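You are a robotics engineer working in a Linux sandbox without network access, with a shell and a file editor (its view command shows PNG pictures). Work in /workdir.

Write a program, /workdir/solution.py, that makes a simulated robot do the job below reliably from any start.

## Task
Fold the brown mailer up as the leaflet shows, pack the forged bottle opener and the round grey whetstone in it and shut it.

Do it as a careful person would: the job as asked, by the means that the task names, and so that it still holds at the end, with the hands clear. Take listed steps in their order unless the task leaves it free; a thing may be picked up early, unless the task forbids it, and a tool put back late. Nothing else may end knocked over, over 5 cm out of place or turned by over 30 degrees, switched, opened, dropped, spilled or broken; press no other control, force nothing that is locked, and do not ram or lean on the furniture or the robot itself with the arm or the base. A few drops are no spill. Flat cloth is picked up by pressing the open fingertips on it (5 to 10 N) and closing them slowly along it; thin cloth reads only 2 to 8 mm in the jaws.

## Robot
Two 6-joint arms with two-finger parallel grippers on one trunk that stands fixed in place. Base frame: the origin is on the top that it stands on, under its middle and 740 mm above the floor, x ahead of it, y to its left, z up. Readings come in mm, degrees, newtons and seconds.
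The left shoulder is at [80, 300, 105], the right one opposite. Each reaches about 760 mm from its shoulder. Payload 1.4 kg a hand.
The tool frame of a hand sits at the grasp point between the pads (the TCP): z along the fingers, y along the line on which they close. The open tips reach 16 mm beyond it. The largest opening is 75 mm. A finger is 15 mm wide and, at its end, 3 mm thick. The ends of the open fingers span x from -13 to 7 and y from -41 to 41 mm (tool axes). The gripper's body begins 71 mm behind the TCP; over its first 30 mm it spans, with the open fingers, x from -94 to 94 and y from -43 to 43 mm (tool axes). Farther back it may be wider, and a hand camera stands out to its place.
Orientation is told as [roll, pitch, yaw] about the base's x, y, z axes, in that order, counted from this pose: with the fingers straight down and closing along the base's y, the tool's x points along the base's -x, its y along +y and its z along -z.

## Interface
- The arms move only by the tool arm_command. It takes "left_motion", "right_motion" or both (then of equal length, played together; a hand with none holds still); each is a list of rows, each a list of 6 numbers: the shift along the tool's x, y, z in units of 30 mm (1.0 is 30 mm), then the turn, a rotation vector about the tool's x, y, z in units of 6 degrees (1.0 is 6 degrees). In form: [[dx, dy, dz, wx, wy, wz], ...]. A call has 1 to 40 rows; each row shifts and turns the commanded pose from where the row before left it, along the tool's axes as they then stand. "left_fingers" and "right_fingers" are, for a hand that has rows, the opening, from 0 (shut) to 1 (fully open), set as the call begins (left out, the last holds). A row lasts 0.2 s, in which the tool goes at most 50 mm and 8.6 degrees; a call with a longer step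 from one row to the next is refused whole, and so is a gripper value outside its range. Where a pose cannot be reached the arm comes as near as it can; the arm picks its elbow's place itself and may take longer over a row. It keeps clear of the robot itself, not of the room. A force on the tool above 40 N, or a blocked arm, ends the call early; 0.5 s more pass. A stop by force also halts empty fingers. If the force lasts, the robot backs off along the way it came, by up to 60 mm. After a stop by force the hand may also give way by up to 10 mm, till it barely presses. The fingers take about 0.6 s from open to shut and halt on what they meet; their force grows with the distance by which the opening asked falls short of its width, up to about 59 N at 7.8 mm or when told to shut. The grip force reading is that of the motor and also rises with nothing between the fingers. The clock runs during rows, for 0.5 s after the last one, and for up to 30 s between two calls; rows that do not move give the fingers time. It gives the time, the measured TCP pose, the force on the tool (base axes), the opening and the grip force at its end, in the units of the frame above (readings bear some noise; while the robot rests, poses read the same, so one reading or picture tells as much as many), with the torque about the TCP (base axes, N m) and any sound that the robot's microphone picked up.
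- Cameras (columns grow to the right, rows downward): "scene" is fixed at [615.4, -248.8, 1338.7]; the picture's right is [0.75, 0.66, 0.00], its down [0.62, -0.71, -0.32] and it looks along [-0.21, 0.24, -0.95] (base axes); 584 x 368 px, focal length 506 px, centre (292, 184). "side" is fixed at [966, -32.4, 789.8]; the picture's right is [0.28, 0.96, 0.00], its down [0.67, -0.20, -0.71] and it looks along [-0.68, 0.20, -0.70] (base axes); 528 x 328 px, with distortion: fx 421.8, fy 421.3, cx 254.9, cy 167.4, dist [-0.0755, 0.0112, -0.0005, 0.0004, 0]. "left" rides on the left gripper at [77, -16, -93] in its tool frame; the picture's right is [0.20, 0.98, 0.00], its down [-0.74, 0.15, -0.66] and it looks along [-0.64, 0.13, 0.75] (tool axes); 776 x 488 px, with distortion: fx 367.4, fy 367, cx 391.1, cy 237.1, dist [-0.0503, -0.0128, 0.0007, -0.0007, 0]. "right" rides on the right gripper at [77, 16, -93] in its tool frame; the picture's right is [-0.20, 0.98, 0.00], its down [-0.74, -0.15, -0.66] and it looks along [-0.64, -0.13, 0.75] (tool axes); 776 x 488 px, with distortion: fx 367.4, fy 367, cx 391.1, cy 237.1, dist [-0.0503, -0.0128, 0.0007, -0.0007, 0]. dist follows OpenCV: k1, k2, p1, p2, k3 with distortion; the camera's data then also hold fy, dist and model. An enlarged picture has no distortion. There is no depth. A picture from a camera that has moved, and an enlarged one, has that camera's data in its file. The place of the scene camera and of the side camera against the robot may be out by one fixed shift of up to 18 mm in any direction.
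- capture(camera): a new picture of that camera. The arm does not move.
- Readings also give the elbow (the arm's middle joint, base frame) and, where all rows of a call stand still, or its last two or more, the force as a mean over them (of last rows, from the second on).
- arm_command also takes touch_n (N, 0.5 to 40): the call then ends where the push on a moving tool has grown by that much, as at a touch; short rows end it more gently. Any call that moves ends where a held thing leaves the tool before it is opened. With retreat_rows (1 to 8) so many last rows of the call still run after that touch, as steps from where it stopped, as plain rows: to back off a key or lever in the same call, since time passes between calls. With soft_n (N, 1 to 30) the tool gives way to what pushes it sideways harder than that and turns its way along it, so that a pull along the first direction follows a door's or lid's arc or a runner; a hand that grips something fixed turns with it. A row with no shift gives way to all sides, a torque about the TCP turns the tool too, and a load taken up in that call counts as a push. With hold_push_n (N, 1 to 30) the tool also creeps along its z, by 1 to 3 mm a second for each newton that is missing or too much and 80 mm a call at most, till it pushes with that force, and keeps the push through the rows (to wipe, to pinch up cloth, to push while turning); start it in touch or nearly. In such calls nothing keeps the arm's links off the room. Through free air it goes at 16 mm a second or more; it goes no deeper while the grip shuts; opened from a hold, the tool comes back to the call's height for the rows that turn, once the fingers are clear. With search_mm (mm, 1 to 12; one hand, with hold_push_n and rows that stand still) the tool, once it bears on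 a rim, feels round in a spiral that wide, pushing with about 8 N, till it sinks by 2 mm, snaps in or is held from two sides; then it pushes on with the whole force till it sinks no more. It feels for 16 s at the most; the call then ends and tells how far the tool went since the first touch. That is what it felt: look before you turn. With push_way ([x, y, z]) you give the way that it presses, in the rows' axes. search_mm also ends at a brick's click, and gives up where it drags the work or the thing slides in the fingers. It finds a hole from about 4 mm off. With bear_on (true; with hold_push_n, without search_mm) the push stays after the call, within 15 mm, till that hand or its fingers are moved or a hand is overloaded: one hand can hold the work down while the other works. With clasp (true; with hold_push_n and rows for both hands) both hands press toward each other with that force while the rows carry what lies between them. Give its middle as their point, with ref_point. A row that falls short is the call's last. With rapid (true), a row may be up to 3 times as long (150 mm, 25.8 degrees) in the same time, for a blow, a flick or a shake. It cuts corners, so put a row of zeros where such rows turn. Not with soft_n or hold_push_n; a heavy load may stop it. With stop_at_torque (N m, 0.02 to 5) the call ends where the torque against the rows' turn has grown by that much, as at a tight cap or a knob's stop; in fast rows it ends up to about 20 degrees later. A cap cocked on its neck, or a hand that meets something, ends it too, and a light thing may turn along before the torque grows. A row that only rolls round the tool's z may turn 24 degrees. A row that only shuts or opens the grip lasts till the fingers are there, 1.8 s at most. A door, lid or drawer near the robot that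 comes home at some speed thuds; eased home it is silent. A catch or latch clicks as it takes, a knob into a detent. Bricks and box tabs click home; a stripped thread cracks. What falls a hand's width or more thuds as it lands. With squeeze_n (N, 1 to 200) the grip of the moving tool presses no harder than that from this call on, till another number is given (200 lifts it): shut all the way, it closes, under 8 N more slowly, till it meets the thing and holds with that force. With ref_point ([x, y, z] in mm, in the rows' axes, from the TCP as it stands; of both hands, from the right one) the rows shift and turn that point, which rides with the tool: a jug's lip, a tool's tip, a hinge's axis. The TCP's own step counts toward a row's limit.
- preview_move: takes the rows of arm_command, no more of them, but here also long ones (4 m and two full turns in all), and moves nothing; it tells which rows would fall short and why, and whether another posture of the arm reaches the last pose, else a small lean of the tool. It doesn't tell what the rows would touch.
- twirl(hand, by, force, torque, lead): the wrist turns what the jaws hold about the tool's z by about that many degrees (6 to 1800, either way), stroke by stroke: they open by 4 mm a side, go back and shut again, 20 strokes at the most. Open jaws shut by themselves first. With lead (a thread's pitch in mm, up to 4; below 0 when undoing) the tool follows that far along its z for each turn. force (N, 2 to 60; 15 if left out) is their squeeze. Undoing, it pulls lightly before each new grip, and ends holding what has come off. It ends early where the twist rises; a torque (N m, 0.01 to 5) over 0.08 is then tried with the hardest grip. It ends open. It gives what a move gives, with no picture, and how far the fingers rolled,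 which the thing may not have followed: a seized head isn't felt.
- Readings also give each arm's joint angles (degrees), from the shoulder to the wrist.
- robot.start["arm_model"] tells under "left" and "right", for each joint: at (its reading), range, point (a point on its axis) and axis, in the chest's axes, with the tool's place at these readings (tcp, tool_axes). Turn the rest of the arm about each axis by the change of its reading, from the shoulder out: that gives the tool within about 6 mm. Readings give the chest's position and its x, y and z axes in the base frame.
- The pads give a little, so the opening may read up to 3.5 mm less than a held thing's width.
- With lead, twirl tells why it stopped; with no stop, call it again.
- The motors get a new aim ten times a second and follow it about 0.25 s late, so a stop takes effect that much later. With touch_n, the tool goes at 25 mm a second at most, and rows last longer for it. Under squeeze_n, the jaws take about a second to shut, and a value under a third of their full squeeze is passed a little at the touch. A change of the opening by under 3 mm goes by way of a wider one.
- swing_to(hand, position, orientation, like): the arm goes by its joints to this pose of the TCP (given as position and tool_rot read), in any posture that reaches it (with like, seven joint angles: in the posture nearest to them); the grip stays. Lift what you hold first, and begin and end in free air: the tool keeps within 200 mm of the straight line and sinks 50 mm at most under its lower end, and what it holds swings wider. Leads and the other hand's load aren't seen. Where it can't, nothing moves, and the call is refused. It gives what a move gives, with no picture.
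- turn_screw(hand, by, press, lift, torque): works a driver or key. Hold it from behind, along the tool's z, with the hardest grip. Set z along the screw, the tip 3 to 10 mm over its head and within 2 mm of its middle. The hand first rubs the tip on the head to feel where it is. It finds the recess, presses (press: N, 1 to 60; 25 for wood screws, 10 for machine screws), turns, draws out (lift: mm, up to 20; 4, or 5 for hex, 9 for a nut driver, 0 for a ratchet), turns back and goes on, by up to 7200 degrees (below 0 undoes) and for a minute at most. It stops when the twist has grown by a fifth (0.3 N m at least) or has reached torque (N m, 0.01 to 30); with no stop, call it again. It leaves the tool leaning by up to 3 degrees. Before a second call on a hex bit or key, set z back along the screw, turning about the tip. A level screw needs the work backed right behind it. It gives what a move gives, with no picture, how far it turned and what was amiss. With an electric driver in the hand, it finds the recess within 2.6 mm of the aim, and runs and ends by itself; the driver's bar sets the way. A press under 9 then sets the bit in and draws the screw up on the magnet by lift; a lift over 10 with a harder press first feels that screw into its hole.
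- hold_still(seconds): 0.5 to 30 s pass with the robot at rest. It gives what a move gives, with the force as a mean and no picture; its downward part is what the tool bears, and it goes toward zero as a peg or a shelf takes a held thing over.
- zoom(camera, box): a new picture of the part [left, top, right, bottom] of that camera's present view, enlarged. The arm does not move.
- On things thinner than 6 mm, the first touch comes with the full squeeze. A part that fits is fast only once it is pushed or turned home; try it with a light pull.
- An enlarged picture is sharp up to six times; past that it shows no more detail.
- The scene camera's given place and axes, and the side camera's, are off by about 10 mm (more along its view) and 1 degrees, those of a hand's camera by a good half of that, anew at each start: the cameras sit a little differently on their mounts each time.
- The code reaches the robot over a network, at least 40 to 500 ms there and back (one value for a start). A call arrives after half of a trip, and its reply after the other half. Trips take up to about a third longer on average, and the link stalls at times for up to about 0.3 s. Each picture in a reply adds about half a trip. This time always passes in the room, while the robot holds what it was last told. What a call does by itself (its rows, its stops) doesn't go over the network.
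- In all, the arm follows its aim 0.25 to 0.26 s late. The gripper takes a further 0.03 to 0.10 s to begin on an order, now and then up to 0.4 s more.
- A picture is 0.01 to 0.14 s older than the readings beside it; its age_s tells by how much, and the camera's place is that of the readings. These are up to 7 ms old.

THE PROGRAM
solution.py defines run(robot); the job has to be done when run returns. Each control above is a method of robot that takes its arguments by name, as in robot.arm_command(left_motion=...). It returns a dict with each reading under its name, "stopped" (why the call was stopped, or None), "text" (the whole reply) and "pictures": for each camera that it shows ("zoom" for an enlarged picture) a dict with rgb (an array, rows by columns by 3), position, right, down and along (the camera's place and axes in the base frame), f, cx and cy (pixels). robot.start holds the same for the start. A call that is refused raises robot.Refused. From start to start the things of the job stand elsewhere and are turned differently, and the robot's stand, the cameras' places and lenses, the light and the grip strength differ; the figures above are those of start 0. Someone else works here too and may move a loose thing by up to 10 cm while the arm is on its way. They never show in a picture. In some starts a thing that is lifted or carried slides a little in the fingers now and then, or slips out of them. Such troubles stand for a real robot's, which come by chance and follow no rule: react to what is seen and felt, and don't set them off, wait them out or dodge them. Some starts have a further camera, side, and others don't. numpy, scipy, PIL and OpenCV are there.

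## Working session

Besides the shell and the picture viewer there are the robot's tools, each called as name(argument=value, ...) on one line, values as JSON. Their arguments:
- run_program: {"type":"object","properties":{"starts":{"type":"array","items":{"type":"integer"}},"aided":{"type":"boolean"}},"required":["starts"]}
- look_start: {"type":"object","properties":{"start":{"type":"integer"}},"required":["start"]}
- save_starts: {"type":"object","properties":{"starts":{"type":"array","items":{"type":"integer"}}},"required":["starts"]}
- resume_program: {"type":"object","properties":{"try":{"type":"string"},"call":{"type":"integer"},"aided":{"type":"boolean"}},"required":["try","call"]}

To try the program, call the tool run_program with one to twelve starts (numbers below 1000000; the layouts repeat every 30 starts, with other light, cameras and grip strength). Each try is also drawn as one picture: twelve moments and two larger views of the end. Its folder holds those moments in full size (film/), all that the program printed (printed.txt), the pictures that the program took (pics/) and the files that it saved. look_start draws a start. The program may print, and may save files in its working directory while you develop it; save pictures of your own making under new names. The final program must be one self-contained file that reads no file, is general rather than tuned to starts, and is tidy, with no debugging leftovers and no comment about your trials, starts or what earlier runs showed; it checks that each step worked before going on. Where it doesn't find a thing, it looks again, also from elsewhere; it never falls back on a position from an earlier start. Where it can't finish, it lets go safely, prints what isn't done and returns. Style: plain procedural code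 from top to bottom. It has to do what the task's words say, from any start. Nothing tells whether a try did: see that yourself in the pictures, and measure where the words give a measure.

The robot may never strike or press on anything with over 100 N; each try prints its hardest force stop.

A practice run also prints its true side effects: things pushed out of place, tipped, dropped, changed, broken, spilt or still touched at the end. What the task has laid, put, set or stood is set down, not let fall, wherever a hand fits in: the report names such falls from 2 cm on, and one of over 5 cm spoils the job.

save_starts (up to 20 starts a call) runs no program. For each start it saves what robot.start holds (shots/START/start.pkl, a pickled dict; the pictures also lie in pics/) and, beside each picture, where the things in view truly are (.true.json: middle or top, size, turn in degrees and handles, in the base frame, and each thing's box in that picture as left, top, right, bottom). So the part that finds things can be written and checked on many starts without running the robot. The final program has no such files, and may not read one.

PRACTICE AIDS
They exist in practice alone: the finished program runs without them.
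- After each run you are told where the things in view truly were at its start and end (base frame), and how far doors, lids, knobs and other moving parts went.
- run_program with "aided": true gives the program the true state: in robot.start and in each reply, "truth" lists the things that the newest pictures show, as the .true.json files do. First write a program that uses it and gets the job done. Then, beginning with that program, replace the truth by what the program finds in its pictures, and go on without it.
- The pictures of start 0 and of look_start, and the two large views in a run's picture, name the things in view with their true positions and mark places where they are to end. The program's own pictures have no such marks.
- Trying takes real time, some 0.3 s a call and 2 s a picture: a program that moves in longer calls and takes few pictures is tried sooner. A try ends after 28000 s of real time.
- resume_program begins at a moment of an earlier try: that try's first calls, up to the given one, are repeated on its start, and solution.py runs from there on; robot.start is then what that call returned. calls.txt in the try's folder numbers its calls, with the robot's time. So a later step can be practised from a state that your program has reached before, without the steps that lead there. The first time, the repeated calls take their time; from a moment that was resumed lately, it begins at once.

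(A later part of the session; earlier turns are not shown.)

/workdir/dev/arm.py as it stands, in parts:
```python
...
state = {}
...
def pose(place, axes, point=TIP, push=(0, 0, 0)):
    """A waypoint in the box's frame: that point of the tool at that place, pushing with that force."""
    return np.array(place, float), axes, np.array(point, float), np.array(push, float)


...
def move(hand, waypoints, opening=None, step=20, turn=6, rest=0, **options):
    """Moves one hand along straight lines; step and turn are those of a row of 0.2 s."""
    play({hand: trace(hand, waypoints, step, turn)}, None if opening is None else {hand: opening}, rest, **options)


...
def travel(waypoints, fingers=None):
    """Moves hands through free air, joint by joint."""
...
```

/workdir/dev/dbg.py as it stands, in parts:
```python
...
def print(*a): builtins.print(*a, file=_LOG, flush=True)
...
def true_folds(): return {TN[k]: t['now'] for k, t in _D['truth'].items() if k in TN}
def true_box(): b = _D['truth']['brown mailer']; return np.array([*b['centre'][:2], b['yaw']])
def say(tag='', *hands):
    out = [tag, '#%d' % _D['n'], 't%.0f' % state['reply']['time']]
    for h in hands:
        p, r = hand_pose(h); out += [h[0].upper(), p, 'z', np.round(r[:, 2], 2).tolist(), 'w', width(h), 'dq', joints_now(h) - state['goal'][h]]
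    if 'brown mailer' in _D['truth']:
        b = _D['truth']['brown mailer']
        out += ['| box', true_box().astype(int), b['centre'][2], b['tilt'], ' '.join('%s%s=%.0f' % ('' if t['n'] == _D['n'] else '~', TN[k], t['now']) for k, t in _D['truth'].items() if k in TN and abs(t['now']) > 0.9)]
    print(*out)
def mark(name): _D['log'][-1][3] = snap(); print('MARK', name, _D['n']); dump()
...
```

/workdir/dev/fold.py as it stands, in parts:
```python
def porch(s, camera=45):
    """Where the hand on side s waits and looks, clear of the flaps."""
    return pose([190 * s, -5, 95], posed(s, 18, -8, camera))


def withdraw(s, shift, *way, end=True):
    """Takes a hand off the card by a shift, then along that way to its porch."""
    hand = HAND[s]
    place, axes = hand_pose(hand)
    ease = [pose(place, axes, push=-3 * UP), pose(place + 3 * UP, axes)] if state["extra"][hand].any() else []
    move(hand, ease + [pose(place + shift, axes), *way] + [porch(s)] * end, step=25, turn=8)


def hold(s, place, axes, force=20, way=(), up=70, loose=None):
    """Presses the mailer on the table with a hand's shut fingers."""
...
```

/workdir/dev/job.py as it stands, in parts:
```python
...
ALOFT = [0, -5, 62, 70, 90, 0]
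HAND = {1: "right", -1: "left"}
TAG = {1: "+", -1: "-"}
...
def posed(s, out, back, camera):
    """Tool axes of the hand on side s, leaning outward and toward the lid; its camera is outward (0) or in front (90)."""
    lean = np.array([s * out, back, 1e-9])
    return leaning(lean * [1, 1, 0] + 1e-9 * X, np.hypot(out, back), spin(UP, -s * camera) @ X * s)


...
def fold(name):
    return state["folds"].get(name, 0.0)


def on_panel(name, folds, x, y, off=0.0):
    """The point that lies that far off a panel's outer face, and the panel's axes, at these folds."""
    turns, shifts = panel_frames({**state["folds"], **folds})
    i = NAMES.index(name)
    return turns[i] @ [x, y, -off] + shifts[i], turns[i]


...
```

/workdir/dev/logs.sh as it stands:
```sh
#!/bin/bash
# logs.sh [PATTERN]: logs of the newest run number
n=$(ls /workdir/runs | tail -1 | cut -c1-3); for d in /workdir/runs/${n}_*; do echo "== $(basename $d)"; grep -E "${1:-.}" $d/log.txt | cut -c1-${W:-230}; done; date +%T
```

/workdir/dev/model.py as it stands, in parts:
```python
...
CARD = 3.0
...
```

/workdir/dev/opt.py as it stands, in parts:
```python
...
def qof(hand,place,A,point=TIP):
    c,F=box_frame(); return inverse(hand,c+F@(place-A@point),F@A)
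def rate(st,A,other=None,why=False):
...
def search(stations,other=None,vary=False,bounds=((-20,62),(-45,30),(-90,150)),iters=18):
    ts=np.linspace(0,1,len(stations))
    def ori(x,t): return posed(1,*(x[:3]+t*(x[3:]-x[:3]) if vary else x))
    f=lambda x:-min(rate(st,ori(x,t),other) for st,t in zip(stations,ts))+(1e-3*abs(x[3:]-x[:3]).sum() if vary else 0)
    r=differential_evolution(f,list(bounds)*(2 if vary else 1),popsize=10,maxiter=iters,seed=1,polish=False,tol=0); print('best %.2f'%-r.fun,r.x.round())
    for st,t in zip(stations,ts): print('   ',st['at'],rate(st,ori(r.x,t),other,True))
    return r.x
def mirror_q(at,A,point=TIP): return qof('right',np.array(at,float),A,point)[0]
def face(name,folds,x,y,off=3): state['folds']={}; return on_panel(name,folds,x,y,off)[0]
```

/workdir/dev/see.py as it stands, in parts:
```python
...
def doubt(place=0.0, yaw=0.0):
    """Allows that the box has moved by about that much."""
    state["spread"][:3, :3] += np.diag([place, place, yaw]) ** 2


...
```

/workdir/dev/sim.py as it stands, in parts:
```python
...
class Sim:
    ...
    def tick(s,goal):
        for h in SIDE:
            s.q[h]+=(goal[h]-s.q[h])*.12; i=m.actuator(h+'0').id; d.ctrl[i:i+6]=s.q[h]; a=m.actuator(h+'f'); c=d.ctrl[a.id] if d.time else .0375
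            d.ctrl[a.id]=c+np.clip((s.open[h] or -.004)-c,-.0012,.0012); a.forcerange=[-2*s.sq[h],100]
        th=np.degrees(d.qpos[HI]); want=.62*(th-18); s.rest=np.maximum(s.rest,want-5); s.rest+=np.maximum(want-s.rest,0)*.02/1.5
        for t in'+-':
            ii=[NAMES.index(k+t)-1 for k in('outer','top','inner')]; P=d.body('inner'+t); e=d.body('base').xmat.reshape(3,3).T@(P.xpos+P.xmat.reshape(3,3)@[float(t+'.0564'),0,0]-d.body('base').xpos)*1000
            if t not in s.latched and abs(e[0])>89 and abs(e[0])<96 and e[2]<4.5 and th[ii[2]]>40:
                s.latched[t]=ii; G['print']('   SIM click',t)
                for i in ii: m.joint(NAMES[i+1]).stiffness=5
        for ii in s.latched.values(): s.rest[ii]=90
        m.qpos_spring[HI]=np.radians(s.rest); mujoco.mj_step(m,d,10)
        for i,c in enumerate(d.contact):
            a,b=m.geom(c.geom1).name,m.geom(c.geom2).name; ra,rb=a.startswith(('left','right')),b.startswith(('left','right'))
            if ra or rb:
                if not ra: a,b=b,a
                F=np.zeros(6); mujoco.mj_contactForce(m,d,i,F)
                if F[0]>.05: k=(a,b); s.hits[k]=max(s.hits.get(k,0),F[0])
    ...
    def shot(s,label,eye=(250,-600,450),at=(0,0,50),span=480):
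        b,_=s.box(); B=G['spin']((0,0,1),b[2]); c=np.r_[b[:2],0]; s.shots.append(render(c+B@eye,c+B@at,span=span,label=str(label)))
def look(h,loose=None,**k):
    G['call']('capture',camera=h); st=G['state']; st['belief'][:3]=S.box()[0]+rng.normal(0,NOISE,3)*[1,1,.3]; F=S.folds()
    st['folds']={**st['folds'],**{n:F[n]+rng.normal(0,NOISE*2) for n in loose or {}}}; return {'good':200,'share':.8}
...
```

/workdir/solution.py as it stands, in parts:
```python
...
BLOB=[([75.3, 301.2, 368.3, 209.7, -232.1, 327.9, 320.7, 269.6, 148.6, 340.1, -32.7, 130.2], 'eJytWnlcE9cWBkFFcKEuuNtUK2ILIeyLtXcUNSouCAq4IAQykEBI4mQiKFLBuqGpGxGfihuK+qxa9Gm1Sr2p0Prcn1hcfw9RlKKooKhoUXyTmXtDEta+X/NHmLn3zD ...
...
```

```bash
cd /workdir; cat >> dev/fold.py <<'E'


def fold_ear(s, wall):
    """Sweeps an ear far round with a fingertip, so that it stays turned in."""
    hand, name, sy = HAND[s], wall + " ear" + TAG[s], 1 if wall == "back" else -1
    stance = {"front": [(42, -13, 110), (44, -13, 110), (46, -13, 110), (48, -13, 112), (48, -13, 115)],
              "back": [(56, 0, 85), (52, -5, 65), (47, -10, 35), (44, -12, 15), (44, -12, 15)]}[wall]

    def behind(angle, off=3.0, push=0.0, shift=(0, 0, 0)):
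        place, panel = on_panel(name, {name: angle}, s * 134, sy * 72.5, off)
        axes = posed(s, *[np.interp(angle, (0, 35, 70, 105, 140), values) for values in zip(*stance)])
        return pose(place + np.array(shift) * [s, 1, 1], axes, push=push * panel[:, 2])

    move(hand, [pose([195 * s, sy * 45, 70], behind(0)[1]), behind(0, 18, 0, (42, 0, 26))], 0, step=25, turn=8)
    doubt(2, 1)
    look(hand, {wall: 4, name: 4})
    move(hand, [behind(0, 16)] + [behind(a, 3, 1.2) for a in range(0, 131, 15)] + [behind(148, 3, 2)], step=12, rest=15); say("swept", hand); shot(name, (400 * s, -200, 300))
    move(hand, [behind(a, 4) for a in (125, 100, 75)] + [behind(60, 10), behind(60, 14, 0, (30, 0, 25))], step=14)
    state["folds"][name] = 78
    look(hand, {wall: 6, name: 8}); say("ear", hand)


def fold_ears(s):
    fold_ear(s, "front")
    fold_ear(s, "back")
    move(HAND[s], [porch(s)], step=25, turn=8)
E
cat > dev/e19.py <<'E'
def trial():
    if not BLOB:
        state['belief'][:3]=true_box(); state['folds']=true_folds()
        travel({HAND[s]:[porch(s)] for s in HAND})
    else:
        withdraw(-1, [-20, 0, 70]); move('right', [porch(1)])
    for s in (1, -1):
        hold(-s, [-12 * s, 0, CARD], posed(-s, 32, -4, 0), 16, up=90)
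        fold_ears(s); mark('ears' + TAG[s])
        withdraw(-s, [-35 * s, 0, 85])
    mark('ears')
E
sed -i 's/want=.62\*(th-18); s.rest=np.maximum(s.rest,want-5); s.rest+=np.maximum(want-s.rest,0)\*.02\/1.5/want=.6*th-8; s.rest=np.maximum(s.rest,want*.8); s.rest+=np.maximum(want-s.rest,0)*.02\/3/; s/a\*5e-7/a*8e-7/' dev/sim.py
python3 dev/build.py e19; MT=.27 python3 dev/sim.py 245 4 -90 front=82 back=82 | cut -c1-250
```

```text
swept #7 t20 R [ 68.4 -30.4  23.7] z [-0.72, 0.22, -0.66] w 0 dq [-0.4 -0.4  0.2  0.5  1.3 -0.2] | box [244   4 -90] 1 0 front=79 back=65 lid=-4 front ear+=140
ear #9 t23 R [159.9 -28.   51.8] z [-0.71, 0.19, -0.68] w 0 dq [ 0.   0.   0.  -0.1  0.   0.1] | box [244   4 -90] 1 0 ~front=75 ~back=67 ~lid=-4 ~front ear+=80
swept #13 t35 R [65.4 49.1 34.6] z [-0.68, 0.23, -0.69] w 0 dq [-0.4 -0.2 -0.5 -1.   1.7 -0.2] | box [246   5 -89] 1 0 front=75 back=51 lid=-4 front ear+=77 back ear+=140
ear #15 t39 R [159.9  30.5  55. ] z [-0.74, 0.15, -0.65] w 0 dq [ 0.   0.   0.  -0.1  0.   0.1] | box [246   5 -89] 1 0 ~front=75 ~back=69 ~lid=-4 ~front ear+=76 ~back ear+=80
MARK ears+ 16
   SIM SELF 11 left stalk/left link1
   SIM SELF 15 left stalk/left link1
swept #23 t61 L [-69.2 -29.5  23.6] z [0.71, 0.23, -0.66] w 0 dq [-0.4 -0.4  0.1  0.5  1.9 -0.2] | box [246   4 -88] 1 0 front=81 back=71 lid=-3 front ear+=74 back ear+=76 front ear-=140
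ear #25 t64 L [-159.7  -29.9   52.5] z [0.71, 0.19, -0.68] w 0 dq [ 0.   0.   0.  -0.1  0.   0.1] | box [246   5 -88] 1 0 ~front=74 ~back=70 ~lid=-3 ~front ear+=74 ~back ear+=76 ~front ear-=80
swept #29 t77 L [-69.8  47.8  31.4] z [0.67, 0.24, -0.7] w 0 dq [-0.5 -0.3 -0.5 -0.2  2.6 -0.3] | box [248   3 -89] 1 0 front=75 back=55 lid=-2 front ear+=73 back ear+=75 front ear-=77 back ear-=140
ear #31 t80 L [-160.    30.1   54. ] z [0.74, 0.15, -0.65] w 0 dq [ 0.   0.   0.  -0.1  0.   0.1] | box [248   3 -89] 1 0 ~front=75 ~back=69 ~lid=-2 ~front ear+=73 ~back ear+=75 ~front ear-=77 ~back ear-=80
MARK ears- 32
MARK ears 33
 sim 86 s, real 10 s
```

```bash
cd /workdir; python3 dev/build.py e19 035_start26:walls
```

```text
035_start26 call 135 capture
```

resume_program(try="035_start26", call=135, aided=true)

```text
start 26: the program ran to its end; ended at 305 s after 34 calls; force stops 0; side effects: none; picture: runs/036_start26/film.png
truly, at the start (base frame, mm): brown mailer middle [181.0, 28.0, 2.0], turned 66.0 degrees; forged bottle opener middle [218.0, -428.0, 9.0], turned -115.0 degrees; brown mailer inside top [177.0, 30.0, 3.0], turned 66.0 degrees; round grey whetstone middle [204.0, 360.0, 9.0], turned 132.0 degrees; brown mailer right inner wall middle [260.0, 204.0, 2.0], turned to 0.0 degrees (shut 90.0, open 0.0); brown mailer right wall top middle [247.0, 175.0, 2.0], turned to 0.0 degrees (shut 90.0, open 0.0); brown mailer right front ear middle [302.0, 103.0, 2.0], turned to -0.0 degrees (shut 90.0, open 0.0); brown mailer right outer wall middle [233.0, 145.0, 2.0], turned to -0.0 degrees (shut 90.0, open 0.0); brown mailer right back ear middle [155.0, 169.0, 2.0], turned to 0.0 degrees (shut 90.0, open 0.0); brown mailer front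 wall middle [255.0, -5.0, 2.0], turned to -0.0 degrees (shut 90.0, open 0.0); brown mailer right lid wing middle [77.0, 194.0, 2.0], turned to 0.0 degrees (shut 90.0, open 0.0); brown mailer left front ear middle [206.0, -112.0, 2.0], turned to -0.0 degrees (shut 90.0, open 0.0); brown mailer left inner wall middle [101.0, -148.0, 2.0], turned to 0.0 degrees (shut 90.0, open 0.0); brown mailer back wall middle [106.0, 62.0, 2.0], turned to -0.0 degrees (shut 90.0, open 0.0); brown mailer left wall top middle [115.0, -118.0, 2.0], turned to 0.0 degrees (shut 90.0, open 0.0); brown mailer left outer wall middle [128.0, -89.0, 2.0], turned to -0.0 degrees (shut 90.0, open 0.0)
truly, at the end (base frame, mm): brown mailer middle [260.0, 4.0, 2.0], turned -88.0 degrees; forged bottle opener middle [218.0, -428.0, 9.0], turned -115.0 degrees; brown mailer inside top [264.0, 4.0, 3.0], turned -88.0 degrees; round grey whetstone middle [204.0, 360.0, 9.0], turned 132.0 degrees; brown mailer right inner wall middle [266.0, -189.0, 2.0], turned to 0.0 degrees (shut 90.0, open 0.0); brown mailer left inner wall middle [255.0, 197.0, 2.0], turned to 0.0 degrees (shut 90.0, open 0.0); brown mailer right wall top middle [265.0, -157.0, 2.0], turned to 0.5 degrees (shut 90.0, open 0.0); brown mailer left wall top middle [255.0, 164.0, 2.0], turned to 0.2 degrees (shut 90.0, open 0.0); brown mailer right lid wing middle [329.0, -89.0, 113.0], turned to 68.1 degrees (shut 90.0, open 0.0); brown mailer left front ear middle [217.0, 99.0, 36.0], turned to 84.7 degrees (shut 90.0, open 0.0); brown mailer right front ear middle [223.0, -94.0, 36.0], turned to 86.0 degrees (shut 90.0, open 0.0); brown mailer right outer wall middle [264.0, -124.0, 2.0], turned to 0.1 degrees (shut 90.0,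 open 0.0); brown mailer right back ear middle [319.0, -112.0, 30.0], turned to 16.1 degrees (shut 90.0, open 0.0); brown mailer left outer wall middle [256.0, 132.0, 2.0], turned to 0.0 degrees (shut 90.0, open 0.0); brown mailer left lid wing middle [324.0, 102.0, 113.0], turned to 65.4 degrees (shut 90.0, open 0.0); brown mailer left back ear middle [312.0, 122.0, 30.0], turned to 16.3 degrees (shut 90.0, open 0.0)
truly, parts that move: brown mailer right inner wall turns from 90 (shut) to 0 (open) degrees: 0 at the start, 0 to 0.1 on the way, 0 at the end; brown mailer right wall top turns from 90 (shut) to 0 (open) degrees: 0 at the start, 0 to 0.5 on the way, 0.5 at the end; brown mailer right front ear turns from 90 (shut) to 0 (open) degrees: -0 at the start, -2.2 to 152.9 on the way, 86 at the end; brown mailer right outer wall turns from 90 (shut) to 0 (open) degrees: -0 at the start, -2.4 to 0.8 on the way, 0.1 at the end; brown mailer right back ear turns from 90 (shut) to 0 (open) degrees: 0 at the start, -3.1 to 16.2 on the way, 16.1 at the end; brown mailer front wall turns from 90 (shut) to 0 (open) degrees: -0 at the start, -6.4 to 135.5 on the way, 71.1 at the end; brown mailer right lid wing turns from 90 (shut) to 0 (open) degrees: 0 at the start, 0 to 126.4 on the way, 68.1 at the end; brown mailer left front ear turns from 90 (shut) to 0 (open) degrees: -0 at the start, -2.2 to 150.5 on the way, 84.7 at the end
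```

```bash
cd /workdir; W=250 dev/logs.sh
```

```text
== 036_start26
   look left 139 good 211 0.74 chg [-0.4 -0.2 -1.1 -1.2 -4.1 -0.8] box [246.4   2.2 -89.9] dq [ 0.7 -0.1  1.5 -1.5  1.6  0.7] 
   look right 142 good 304 0.56 chg [ 1.4  0.2 -0.6 -3.4  4.   1.4] box [245.2  -0.5 -89.5] dq [-0.9  0.1  0.8  0.3 -0.   1.9] front=82(1) front ear+=0(1)
swept #143 t244 R [ 65.3 -36.8  25.1] z [-0.74, 0.18, -0.65] w 0.0 dq [ 0.1 -0.7  0.3  1.1 -0.8  0.2] | box [248   2 -88] 2.0 0 front=72 front ear+=153 back=71 front ear-=-1
   look right 145 good 305 0.57 chg [ 0.4  0.   0.3 -0.  -0.7 -1.1] box [245.2  -0.4 -89.6] dq [-0.9  0.   1.   0.2 -0.1  1.6] front=84(5) front ear+=80(7)
ear #145 t247 R [159.2 -31.   48.8] z [-0.71, 0.2, -0.68] w 0.0 dq [-0.4 -0.1  0.   0.4 -0.2 -1.1] | box [248   2 -88] 2.0 0 front=72 front ear+=86 back=71 front ear-=-1
   look right 147 good 306 0.73 chg [ 0.5 -0.  -0.2  2.6  1.1  3.3] box [244.9   0.6 -89.6] dq [-1.2 -0.6  0.9  0.6 -0.1  1.6] back=72(1) back ear+=-1(1)
swept #149 t259 R [62.1 49.2 36.4] z [-0.7, 0.24, -0.67] w 0.0 dq [-0.5 -0.2 -0.4 -2.4  0.9  0.1] | box [254   6 -85] 2.0 0 front=72 front ear+=86 lid=1 wing+=126 back=74 front ear-=-1 back ear+=16
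   look right 151 good 226 0.40 chg [-1.4 -0.5 -1.   1.4 -3.6 -2.5] box [244.8   0.4 -89.6] dq [-1.4 -0.3  1.1  1.1  0.3  2.1] back=71(1) back ear+=78(8)
ear #151 t262 R [161.   31.5  52. ] z [-0.74, 0.13, -0.66] w 0.0 dq [-0.5 -0.1 -0.1  0.4 -0.4 -0.8] | box [254   6 -85] 2.0 0 front=72 front ear+=86 wing+=68 back=73 front ear-=-1 back ear+=16
MARK ears+ 152
   look right 155 good 135 0.38 chg [-0.9 -0.7 -1.4  0.7 -2.4 -1.9] box [244.9  -1.1 -88.4] dq [-1.4 -0.1  0.9  2.   0.1  2.4] 
   look left 158 good 288 0.55 chg [-0.5 -0.9 -1.6  6.7  6.1  6.9] box [241.8   3.9 -87.3] dq [ 1.5  0.3  0.5 -1.1  0.7  1.2] front=84(1) front ear-=-0(1)
swept #159 t282 L [-64.9 -33.9  26.6] z [0.74, 0.19, -0.64] w 0.0 dq [-0.  -0.9 -0.1  1.3 -0.8  0. ] | box [254   7 -85] 2.0 0 front=71 front ear+=86 wing+=68 back=73 front ear-=150 back ear+=16
   look left 161 good 300 0.64 chg [-0.1  0.2 -0.4 -0.5 -1.4  0.1] box [241.9   3.6 -87.2] dq [ 1.6  0.2  0.5 -0.7  0.8  1. ] front=83(3) front ear-=85(3)
ear #161 t285 L [-158.8  -30.1   49.9] z [0.7, 0.2, -0.68] w 0.0 dq [ 0.2 -1.  -0.   0.3  0.5  0.1] | box [254   7 -85] 2.0 0 front=71 front ear+=86 wing+=68 back=73 front ear-=85 back ear+=16
   look left 163 good 231 0.65 chg [-0.1 -0.2 -0.1  0.2  1.5  3.8] box [241.4   3.3 -86.9] dq [ 1.6 -0.5  0.5 -0.3  0.6  1.1] back=73(2) back ear-=-1(0)
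swept #165 t296 L [-61.7  48.3  35.7] z [0.7, 0.23, -0.68] w 0.0 dq [-0.5  0.1 -0.8 -1.7  1.1 -0.1] | box [260   4 -88] 2.0 0 front=71 front ear+=86 lid=1 ~wing+=68 back=74 front ear-=85 back ear+=16 wing-=126 back ear-=16
   look left 167 good 189 0.36 chg [-0.8 -0.3  0.4 -1.8 -2.8 -3.8] box [241.1   2.8 -86.7] dq [ 1.1 -0.7  1.5 -0.5  0.3  1.4] back=71(0) back ear-=78(8)
ear #167 t300 L [-160.2   31.9   51.4] z [0.74, 0.13, -0.66] w 0.0 dq [ 0.1 -0.3 -0.3  0.3  0.2 -0.1] | box [260   4 -88] 2.0 0 front=71 front ear+=86 wing+=68 back=72 front ear-=85 back ear+=16 wing-=65 back ear-=16
MARK ears- 168
MARK ears 169
18:51:14
```

View /workdir/runs/036_start26/film.png

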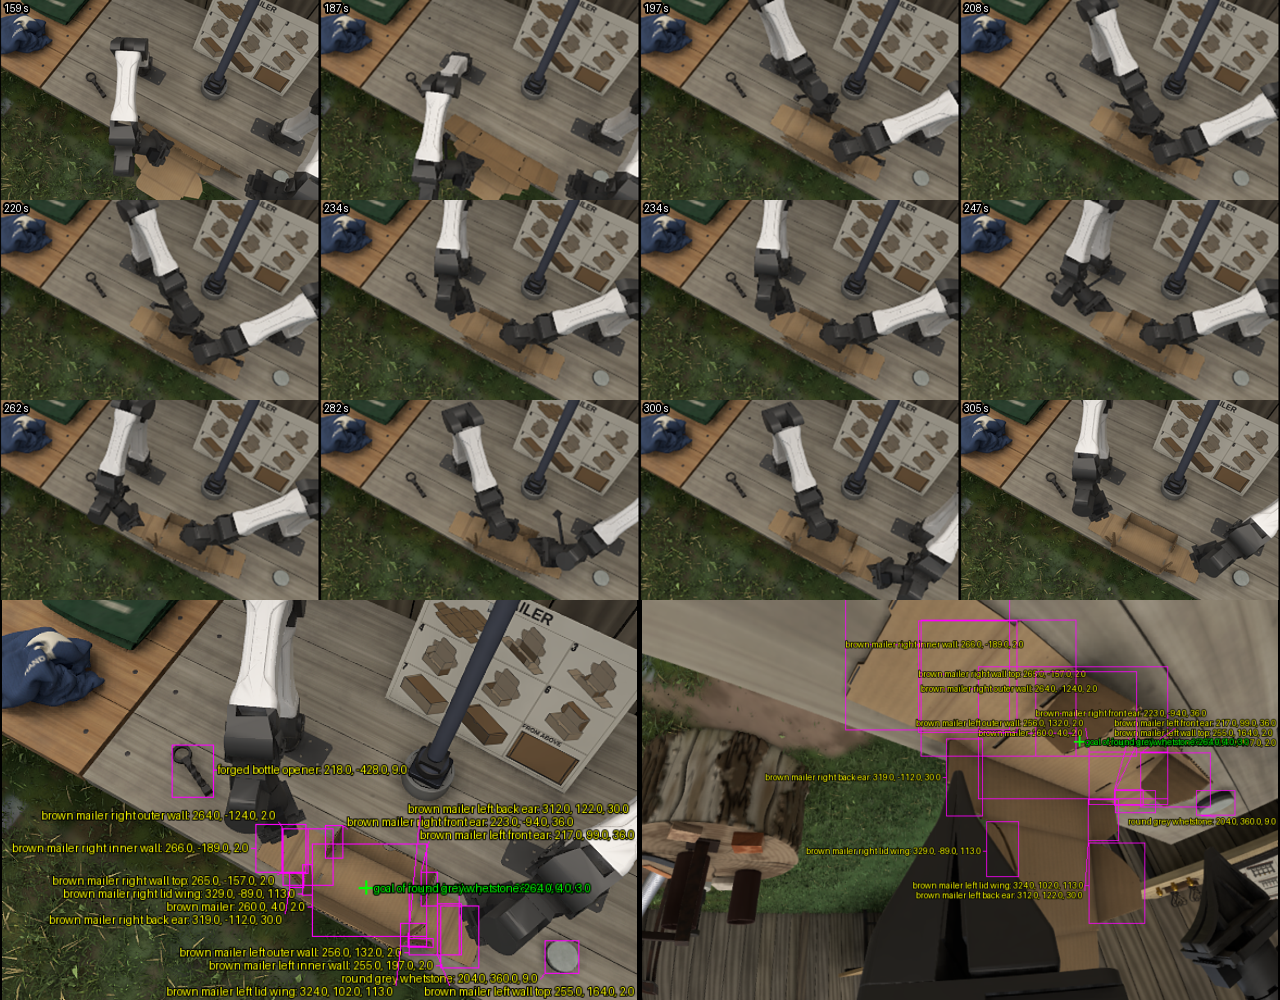

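```bash
cd /workdir; cat dev/sheet.py; python3 - <<'E'
import cv2,numpy as np
I=[cv2.resize(cv2.imread(f'runs/036_start26/fit_{n}.jpg'),None,fx=.75,fy=.75) for n in (145,147,151,161)]
cv2.imwrite('tmp/z.png',np.vstack([np.hstack(I[:2]),np.hstack(I[2:])]))
E
```

```text
import sys,cv2,numpy as np,glob,os
# usage: sheet.py out cols width files...
out,cols,w=sys.argv[1],int(sys.argv[2]),int(sys.argv[3])
ims=[]
for f in sys.argv[4:]:
    im=cv2.imread(f); h=int(w*0.63); im=cv2.resize(im,(w,h),interpolation=cv2.INTER_AREA if im.shape[1]>w else cv2.INTER_CUBIC)
    cv2.putText(im,os.path.basename(f)[:-4],(4,16),0,0.55,(0,255,255),2); ims.append(im)
while len(ims)%cols: ims.append(ims[0]*0)
cv2.imwrite(out,np.vstack([np.hstack(ims[i:i+cols]) for i in range(0,len(ims),cols)]))
```

View /workdir/tmp/z.png

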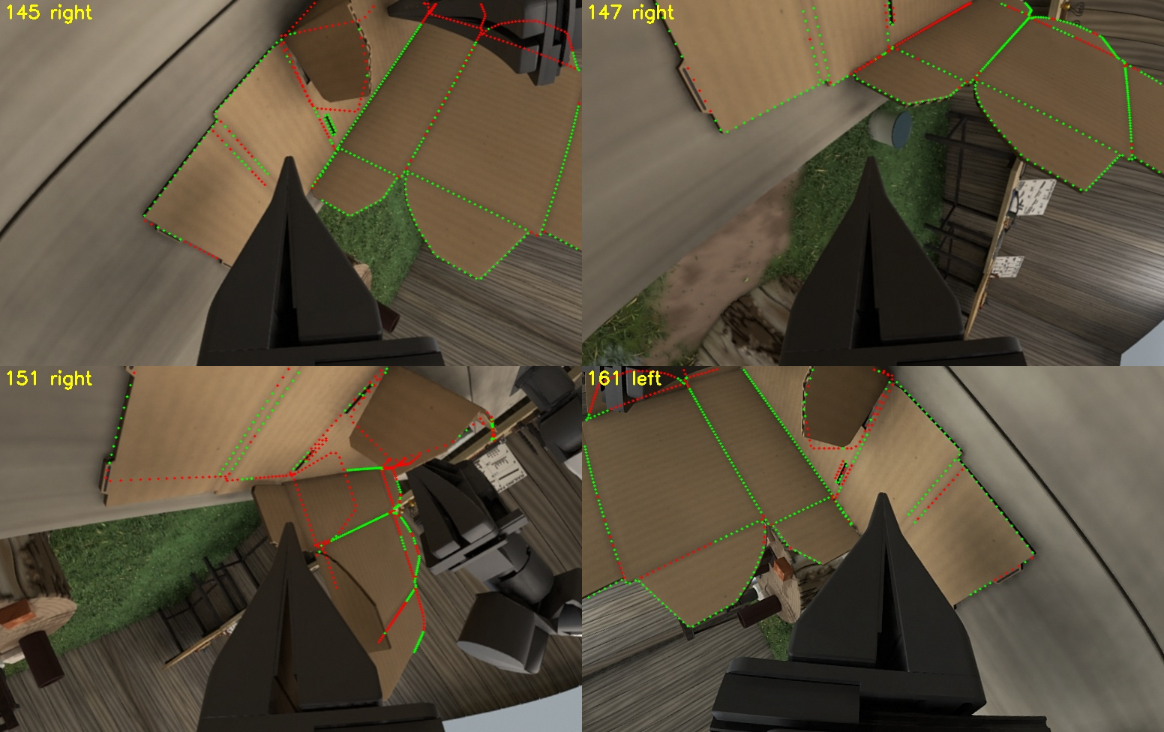

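```bash
cd /workdir; cat > tmp/o5.py <<'E'
exec(open('/workdir/dev/opt.py').read())
other=mirror_q([15,0,3],posed(1,32,0,0))
W={'front':76,'back':72,'front ear+':85}
def stations(name,sy,W,r=34,h=22):
    out=[]
    for a in(0,25,50,75,100,125,150):
        F={**W,name:a}; out.append(dict(at=face(name,F,95.2+r,sy*(52.5+h),4 if a else 16),folds=F,free=(name,) if a else ()))
    return out
S=stations('back ear+',1,W)
for c in((55,-15,105),(58,-8,95),(58,-15,90),(52,-20,115)):
    print(c)
    for st in S: print('   ',st['at'],rate(st,posed(1,*c),other,True))
search(S,other,vary=True,iters=14,bounds=((40,64),(-35,15),(60,135)))
E
time python3 tmp/o5.py
```

```text
(55, -15, 105)
    [129.2  75.9  17. ] f+1/back ear+=0.6 rail/table=2.7 reach=4.9
    [128.3  50.4  25.3] rail/table=3.5 reach=4.0 self right stalk/right link1=5.7
    [121.3  37.9  29.4] reach=3.6 rail/table=3.8 self right stalk/right link1=5.4
    [109.3  29.4  32.1] reach=3.2 rail/table=4.1 self right stalk/right link1=5.7
    [94.7 26.5 33.1] rail/wing+=2.4 reach=3.1 rail/table=4.2
    [80.2 29.8 32. ] rail/wing+=1.0 reach=3.1 rail/table=4.1
    [68.5 38.6 29.1] f+1/wing+=0.0 f+1/back=1.4 f+1/lid=2.9
(58, -8, 95)
    [129.2  75.9  17. ] f+1/back ear+=1.3 rail/table=2.4 reach=5.2
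    [128.3  50.4  25.3] rail/table=3.2 reach=5.2 self right stalk/right link1=5.6
    [121.3  37.9  29.4] rail/table=3.6 reach=4.7 self right stalk/right link1=5.1
    [109.3  29.4  32.1] f+1/wing+=3.1 rail/table=3.8 reach=4.3
    [94.7 26.5 33.1] f+1/wing+=1.6 rail/table=3.9 reach=4.0
    [80.2 29.8 32. ] f+1/wing+=0.2 f+1/back=3.4 rail/table=3.8
    [68.5 38.6 29.1] f+1/wing+=0.0 f+1/back=0.4 f+1/lid=2.0
(58, -15, 90)
    [129.2  75.9  17. ] f+1/back ear+=1.1 rail/inner+=2.0 rail/table=2.1
    [128.3  50.4  25.3] rail/table=2.9 reach=4.0 self right stalk/right link1=4.8
    [121.3  37.9  29.4] rail/table=3.3 reach=3.5 self right stalk/right link1=4.3
    [109.3  29.4  32.1] f+1/wing+=2.9 reach=3.2 rail/table=3.6
    [94.7 26.5 33.1] f+1/wing+=1.2 reach=3.0 rail/table=3.6
    [80.2 29.8 32. ] f+1/wing+=0.0 reach=3.1 rail/table=3.5
    [68.5 38.6 29.1] f+1/wing+=0.0 f+1/back=1.5 f+1/lid=2.5
(52, -20, 115)
    [129.2  75.9  17. ] f+1/back ear+=0.1 rail/table=2.4 reach=4.0
    [128.3  50.4  25.3] rail/table=3.2 reach=3.2 self right stalk/right link1=6.4
    [121.3  37.9  29.4] reach=2.8 rail/table=3.6 self right stalk/right link1=6.2
    [109.3  29.4  32.1] reach=2.5 rail/table=3.8 self right stalk/right link1=6.6
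    [94.7 26.5 33.1] reach=2.4 f+1/wing+=3.5 rail/table=3.9
    [80.2 29.8 32. ] rail/wing+=1.7 reach=2.5 rail/table=3.8
    [68.5 38.6 29.1] rail/wing+=0.4 f+1/back=2.3 reach=2.8
best 1.69 [ 61.  -4.  80.  43. -29. 134.]
    [129.2  75.9  17. ] rail/table=1.9 f+1/back ear+=2.0 rail/inner+=2.8
    [128.3  50.4  25.3] rail/table=3.1 reach=5.2 self right stalk/right link1=5.3
    [121.3  37.9  29.4] rail/table=3.8 reach=4.1 self right stalk/right link1=5.1
    [109.3  29.4  32.1] reach=3.2 rail/table=4.4 self right stalk/right link1=6.1
    [94.7 26.5 33.1] reach=2.5 rail/wing+=3.0 rail/table=4.3
    [80.2 29.8 32. ] reach=2.1 rail/wing+=2.4 f-1/front ear+=3.6
    [68.5 38.6 29.1] rail/wing+=1.8 reach=1.9 f-1/front ear+=2.0
real	0m16.462s
user	0m16.432s
sys	0m0.078s
```

```bash
cd /workdir; python3 - <<'E'
s=open('dev/fold.py').read()
s=s.replace('"back": [(56, 0, 85), (52, -5, 65), (47, -10, 35), (44, -12, 15), (44, -12, 15)]','"back": [(60, 0, 80), (58, -10, 95), (54, -18, 112), (50, -25, 125), (45, -28, 133)]')
s=s.replace("s * 134, sy * 72.5, off","s * 129, sy * 74.5, off").replace("behind(148, 3, 2)","behind(142, 3, 1.6)")
open('dev/fold.py','w').write(s)
E
cat > tmp/o6.py <<'E'
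exec(open('/workdir/dev/opt.py').read())
W={'front':90,'back':74,'front ear+':88,'back ear+':85,'front ear-':85,'back ear-':78}
for shift in (50,80):
    state['belief'][:3]=(240,4+shift,-90); c=np.array([-25,-52.5,33.]); other=qof('left',c,posed(-1,33,0,0))[0]
    print('shift',shift,'left room',qof('left',c,posed(-1,53,0,0))[1], M(qof('left',c+[-15,0,23],posed(-1,53,0,0))[0],np.array(ALOFT,float)))
    S=[(dict(at=np.array([235,10,55.]),folds=W),[(50,0,90),(45,10,90),(45,10,70)])]
    for o,t,cs in((30,2,[(50,0,90),(45,10,90),(45,10,70)]),(60,6,[(40,-5,90)]),(90,12,[(25,-15,90)]),(90,45,[(10,-22,90)])):
        F={**W,'outer+':o,'top+':t,'inner+':t}; S.append((dict(at=face('inner+',F,200,5,3),folds=F),cs))
    for w,o,t in((60,85,50),(50,85,65),(30,88,78),(10,90,90)):
        F={**W,'outer+':o,'top+':t,'inner+':t}; p=face('inner+',F,198,0,1)
        S.append((dict(at=p+[w/2,0,0],folds=F,w=w,free=('inner+','outer+')),[(0,-25,90),(8,-30,90)]))
    for st,cs in S:
        for c_ in cs: print('   ',st['at'],c_,rate(st,posed(1,*c_),other,True))
E
python3 tmp/o6.py
```

```text
shift 50 left room 17.588146637287082 (np.float64(54.25508700403059), 'left cam/left link1')
    [235.  10.  55.] (50, 0, 90) self right cam/right link1=4.0 reach=5.9 motor/table=7.0
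    [235.  10.  55.] (45, 10, 90) reach=4.4 self left cam/left link1=5.2 rail/table=6.6
    [235.  10.  55.] (45, 10, 70) reach=4.3 self right cam/right link1=4.6 motor/table=7.6
    [187.4   5.   50.9] (50, 0, 90) f+1/inner+=0.0 self right stalk/right link1=4.8 reach=6.2
    [187.4   5.   50.9] (45, 10, 90) f-1/inner+=0.0 self left cam/left link1=5.2 rail/table=6.3
    [187.4   5.   50.9] (45, 10, 70) f-1/inner+=0.0 self left cam/left link1=5.2 reach=6.2
    [145.9   5.   91.6] (40, -5, 90) f+1/inner+=1.6 self left cam/left link1=5.2 reach=7.3
    [ 86.4   5.  101.8] (25, -15, 90) self right fingA/left railA=4.7 reach=7.8 motor/table=11.5
    [57.7  5.  69.8] (10, -22, 90) self right wmotor/left wmotor=1.0 reach=7.1 cam/table=9.7
    [94.7  0.  64.6] (0, -25, 90) self right wmotor/left wmotor=0.5 reach=5.9 cam/table=9.0
    [94.7  0.  64.6] (8, -30, 90) self right wmotor/left wmotor=1.9 reach=7.9 cam/table=8.1
    [93.4  0.  46.3] (0, -25, 90) self right wmotor/left wmotor=-0.2 f-1/top+=4.8 reach=6.6
    [93.4  0.  46.3] (8, -30, 90) self right wmotor/left wmotor=0.6 f-1/top+=5.0 cam/table=6.7
    [91.8  0.  32.8] (0, -25, 90) self right fore/left wmotor=0.6 f-1/top+=1.3 f-1/front ear+=2.5
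    [91.8  0.  32.8] (8, -30, 90) self right wmotor/left wmotor=-0.4 f-1/top+=2.0 f+1/front ear+=3.2
    [94.1  0.  26.7] (0, -25, 90) self right fore/left wmotor=-0.2 f-1/top+=0.1 f-1/front ear+=0.3
    [94.1  0.  26.7] (8, -30, 90) self right wmotor/left wmotor=-0.2 f+1/top+=0.0 f+1/front ear+=0.3
shift 80 left room 17.20235133742281 (np.float64(42.773956113728666), 'left cam/left link1')
    [235.  10.  55.] (50, 0, 90) self left cam/left link1=3.9 reach=6.3 motor/table=7.0
    [235.  10.  55.] (45, 10, 90) self left cam/left link1=3.9 reach=5.4 rail/table=6.6
    [235.  10.  55.] (45, 10, 70) self left cam/left link1=3.9 reach=5.4 motor/table=7.6
    [187.4   5.   50.9] (50, 0, 90) f+1/inner+=0.0 self left cam/left link1=3.9 reach=6.0
    [187.4   5.   50.9] (45, 10, 90) f-1/inner+=0.0 self left cam/left link1=3.9 rail/table=6.3
    [187.4   5.   50.9] (45, 10, 70) f-1/inner+=0.0 self left cam/left link1=3.9 reach=7.0
    [145.9   5.   91.6] (40, -5, 90) f+1/inner+=1.6 self left cam/left link1=3.9 reach=7.5
    [ 86.4   5.  101.8] (25, -15, 90) self left cam/left link1=3.9 reach=8.0 motor/table=11.5
    [57.7  5.  69.8] (10, -22, 90) self right wmotor/left wmotor=1.8 reach=6.9 cam/table=9.7
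    [94.7  0.  64.6] (0, -25, 90) self right wmotor/left fore=1.0 reach=5.6 cam/table=9.0
    [94.7  0.  64.6] (8, -30, 90) self right wmotor/left fore=2.3 reach=7.7 cam/table=8.1
    [93.4  0.  46.3] (0, -25, 90) self right wmotor/left wmotor=-0.4 f-1/top+=4.8 reach=6.3
    [93.4  0.  46.3] (8, -30, 90) self right wmotor/left fore=0.9 f-1/top+=5.0 cam/table=6.7
    [91.8  0.  32.8] (0, -25, 90) self right fore/left fore=0.3 f-1/top+=1.3 f-1/front ear+=2.5
    [91.8  0.  32.8] (8, -30, 90) self right wmotor/left fore=-0.2 f-1/top+=2.0 f+1/front ear+=3.2
    [94.1  0.  26.7] (0, -25, 90) f-1/top+=0.1 self right fore/left fore=0.2 f-1/front ear+=0.3
    [94.1  0.  26.7] (8, -30, 90) self right wmotor/left wmotor=-0.0 f+1/top+=0.0 f+1/front ear+=0.3
```

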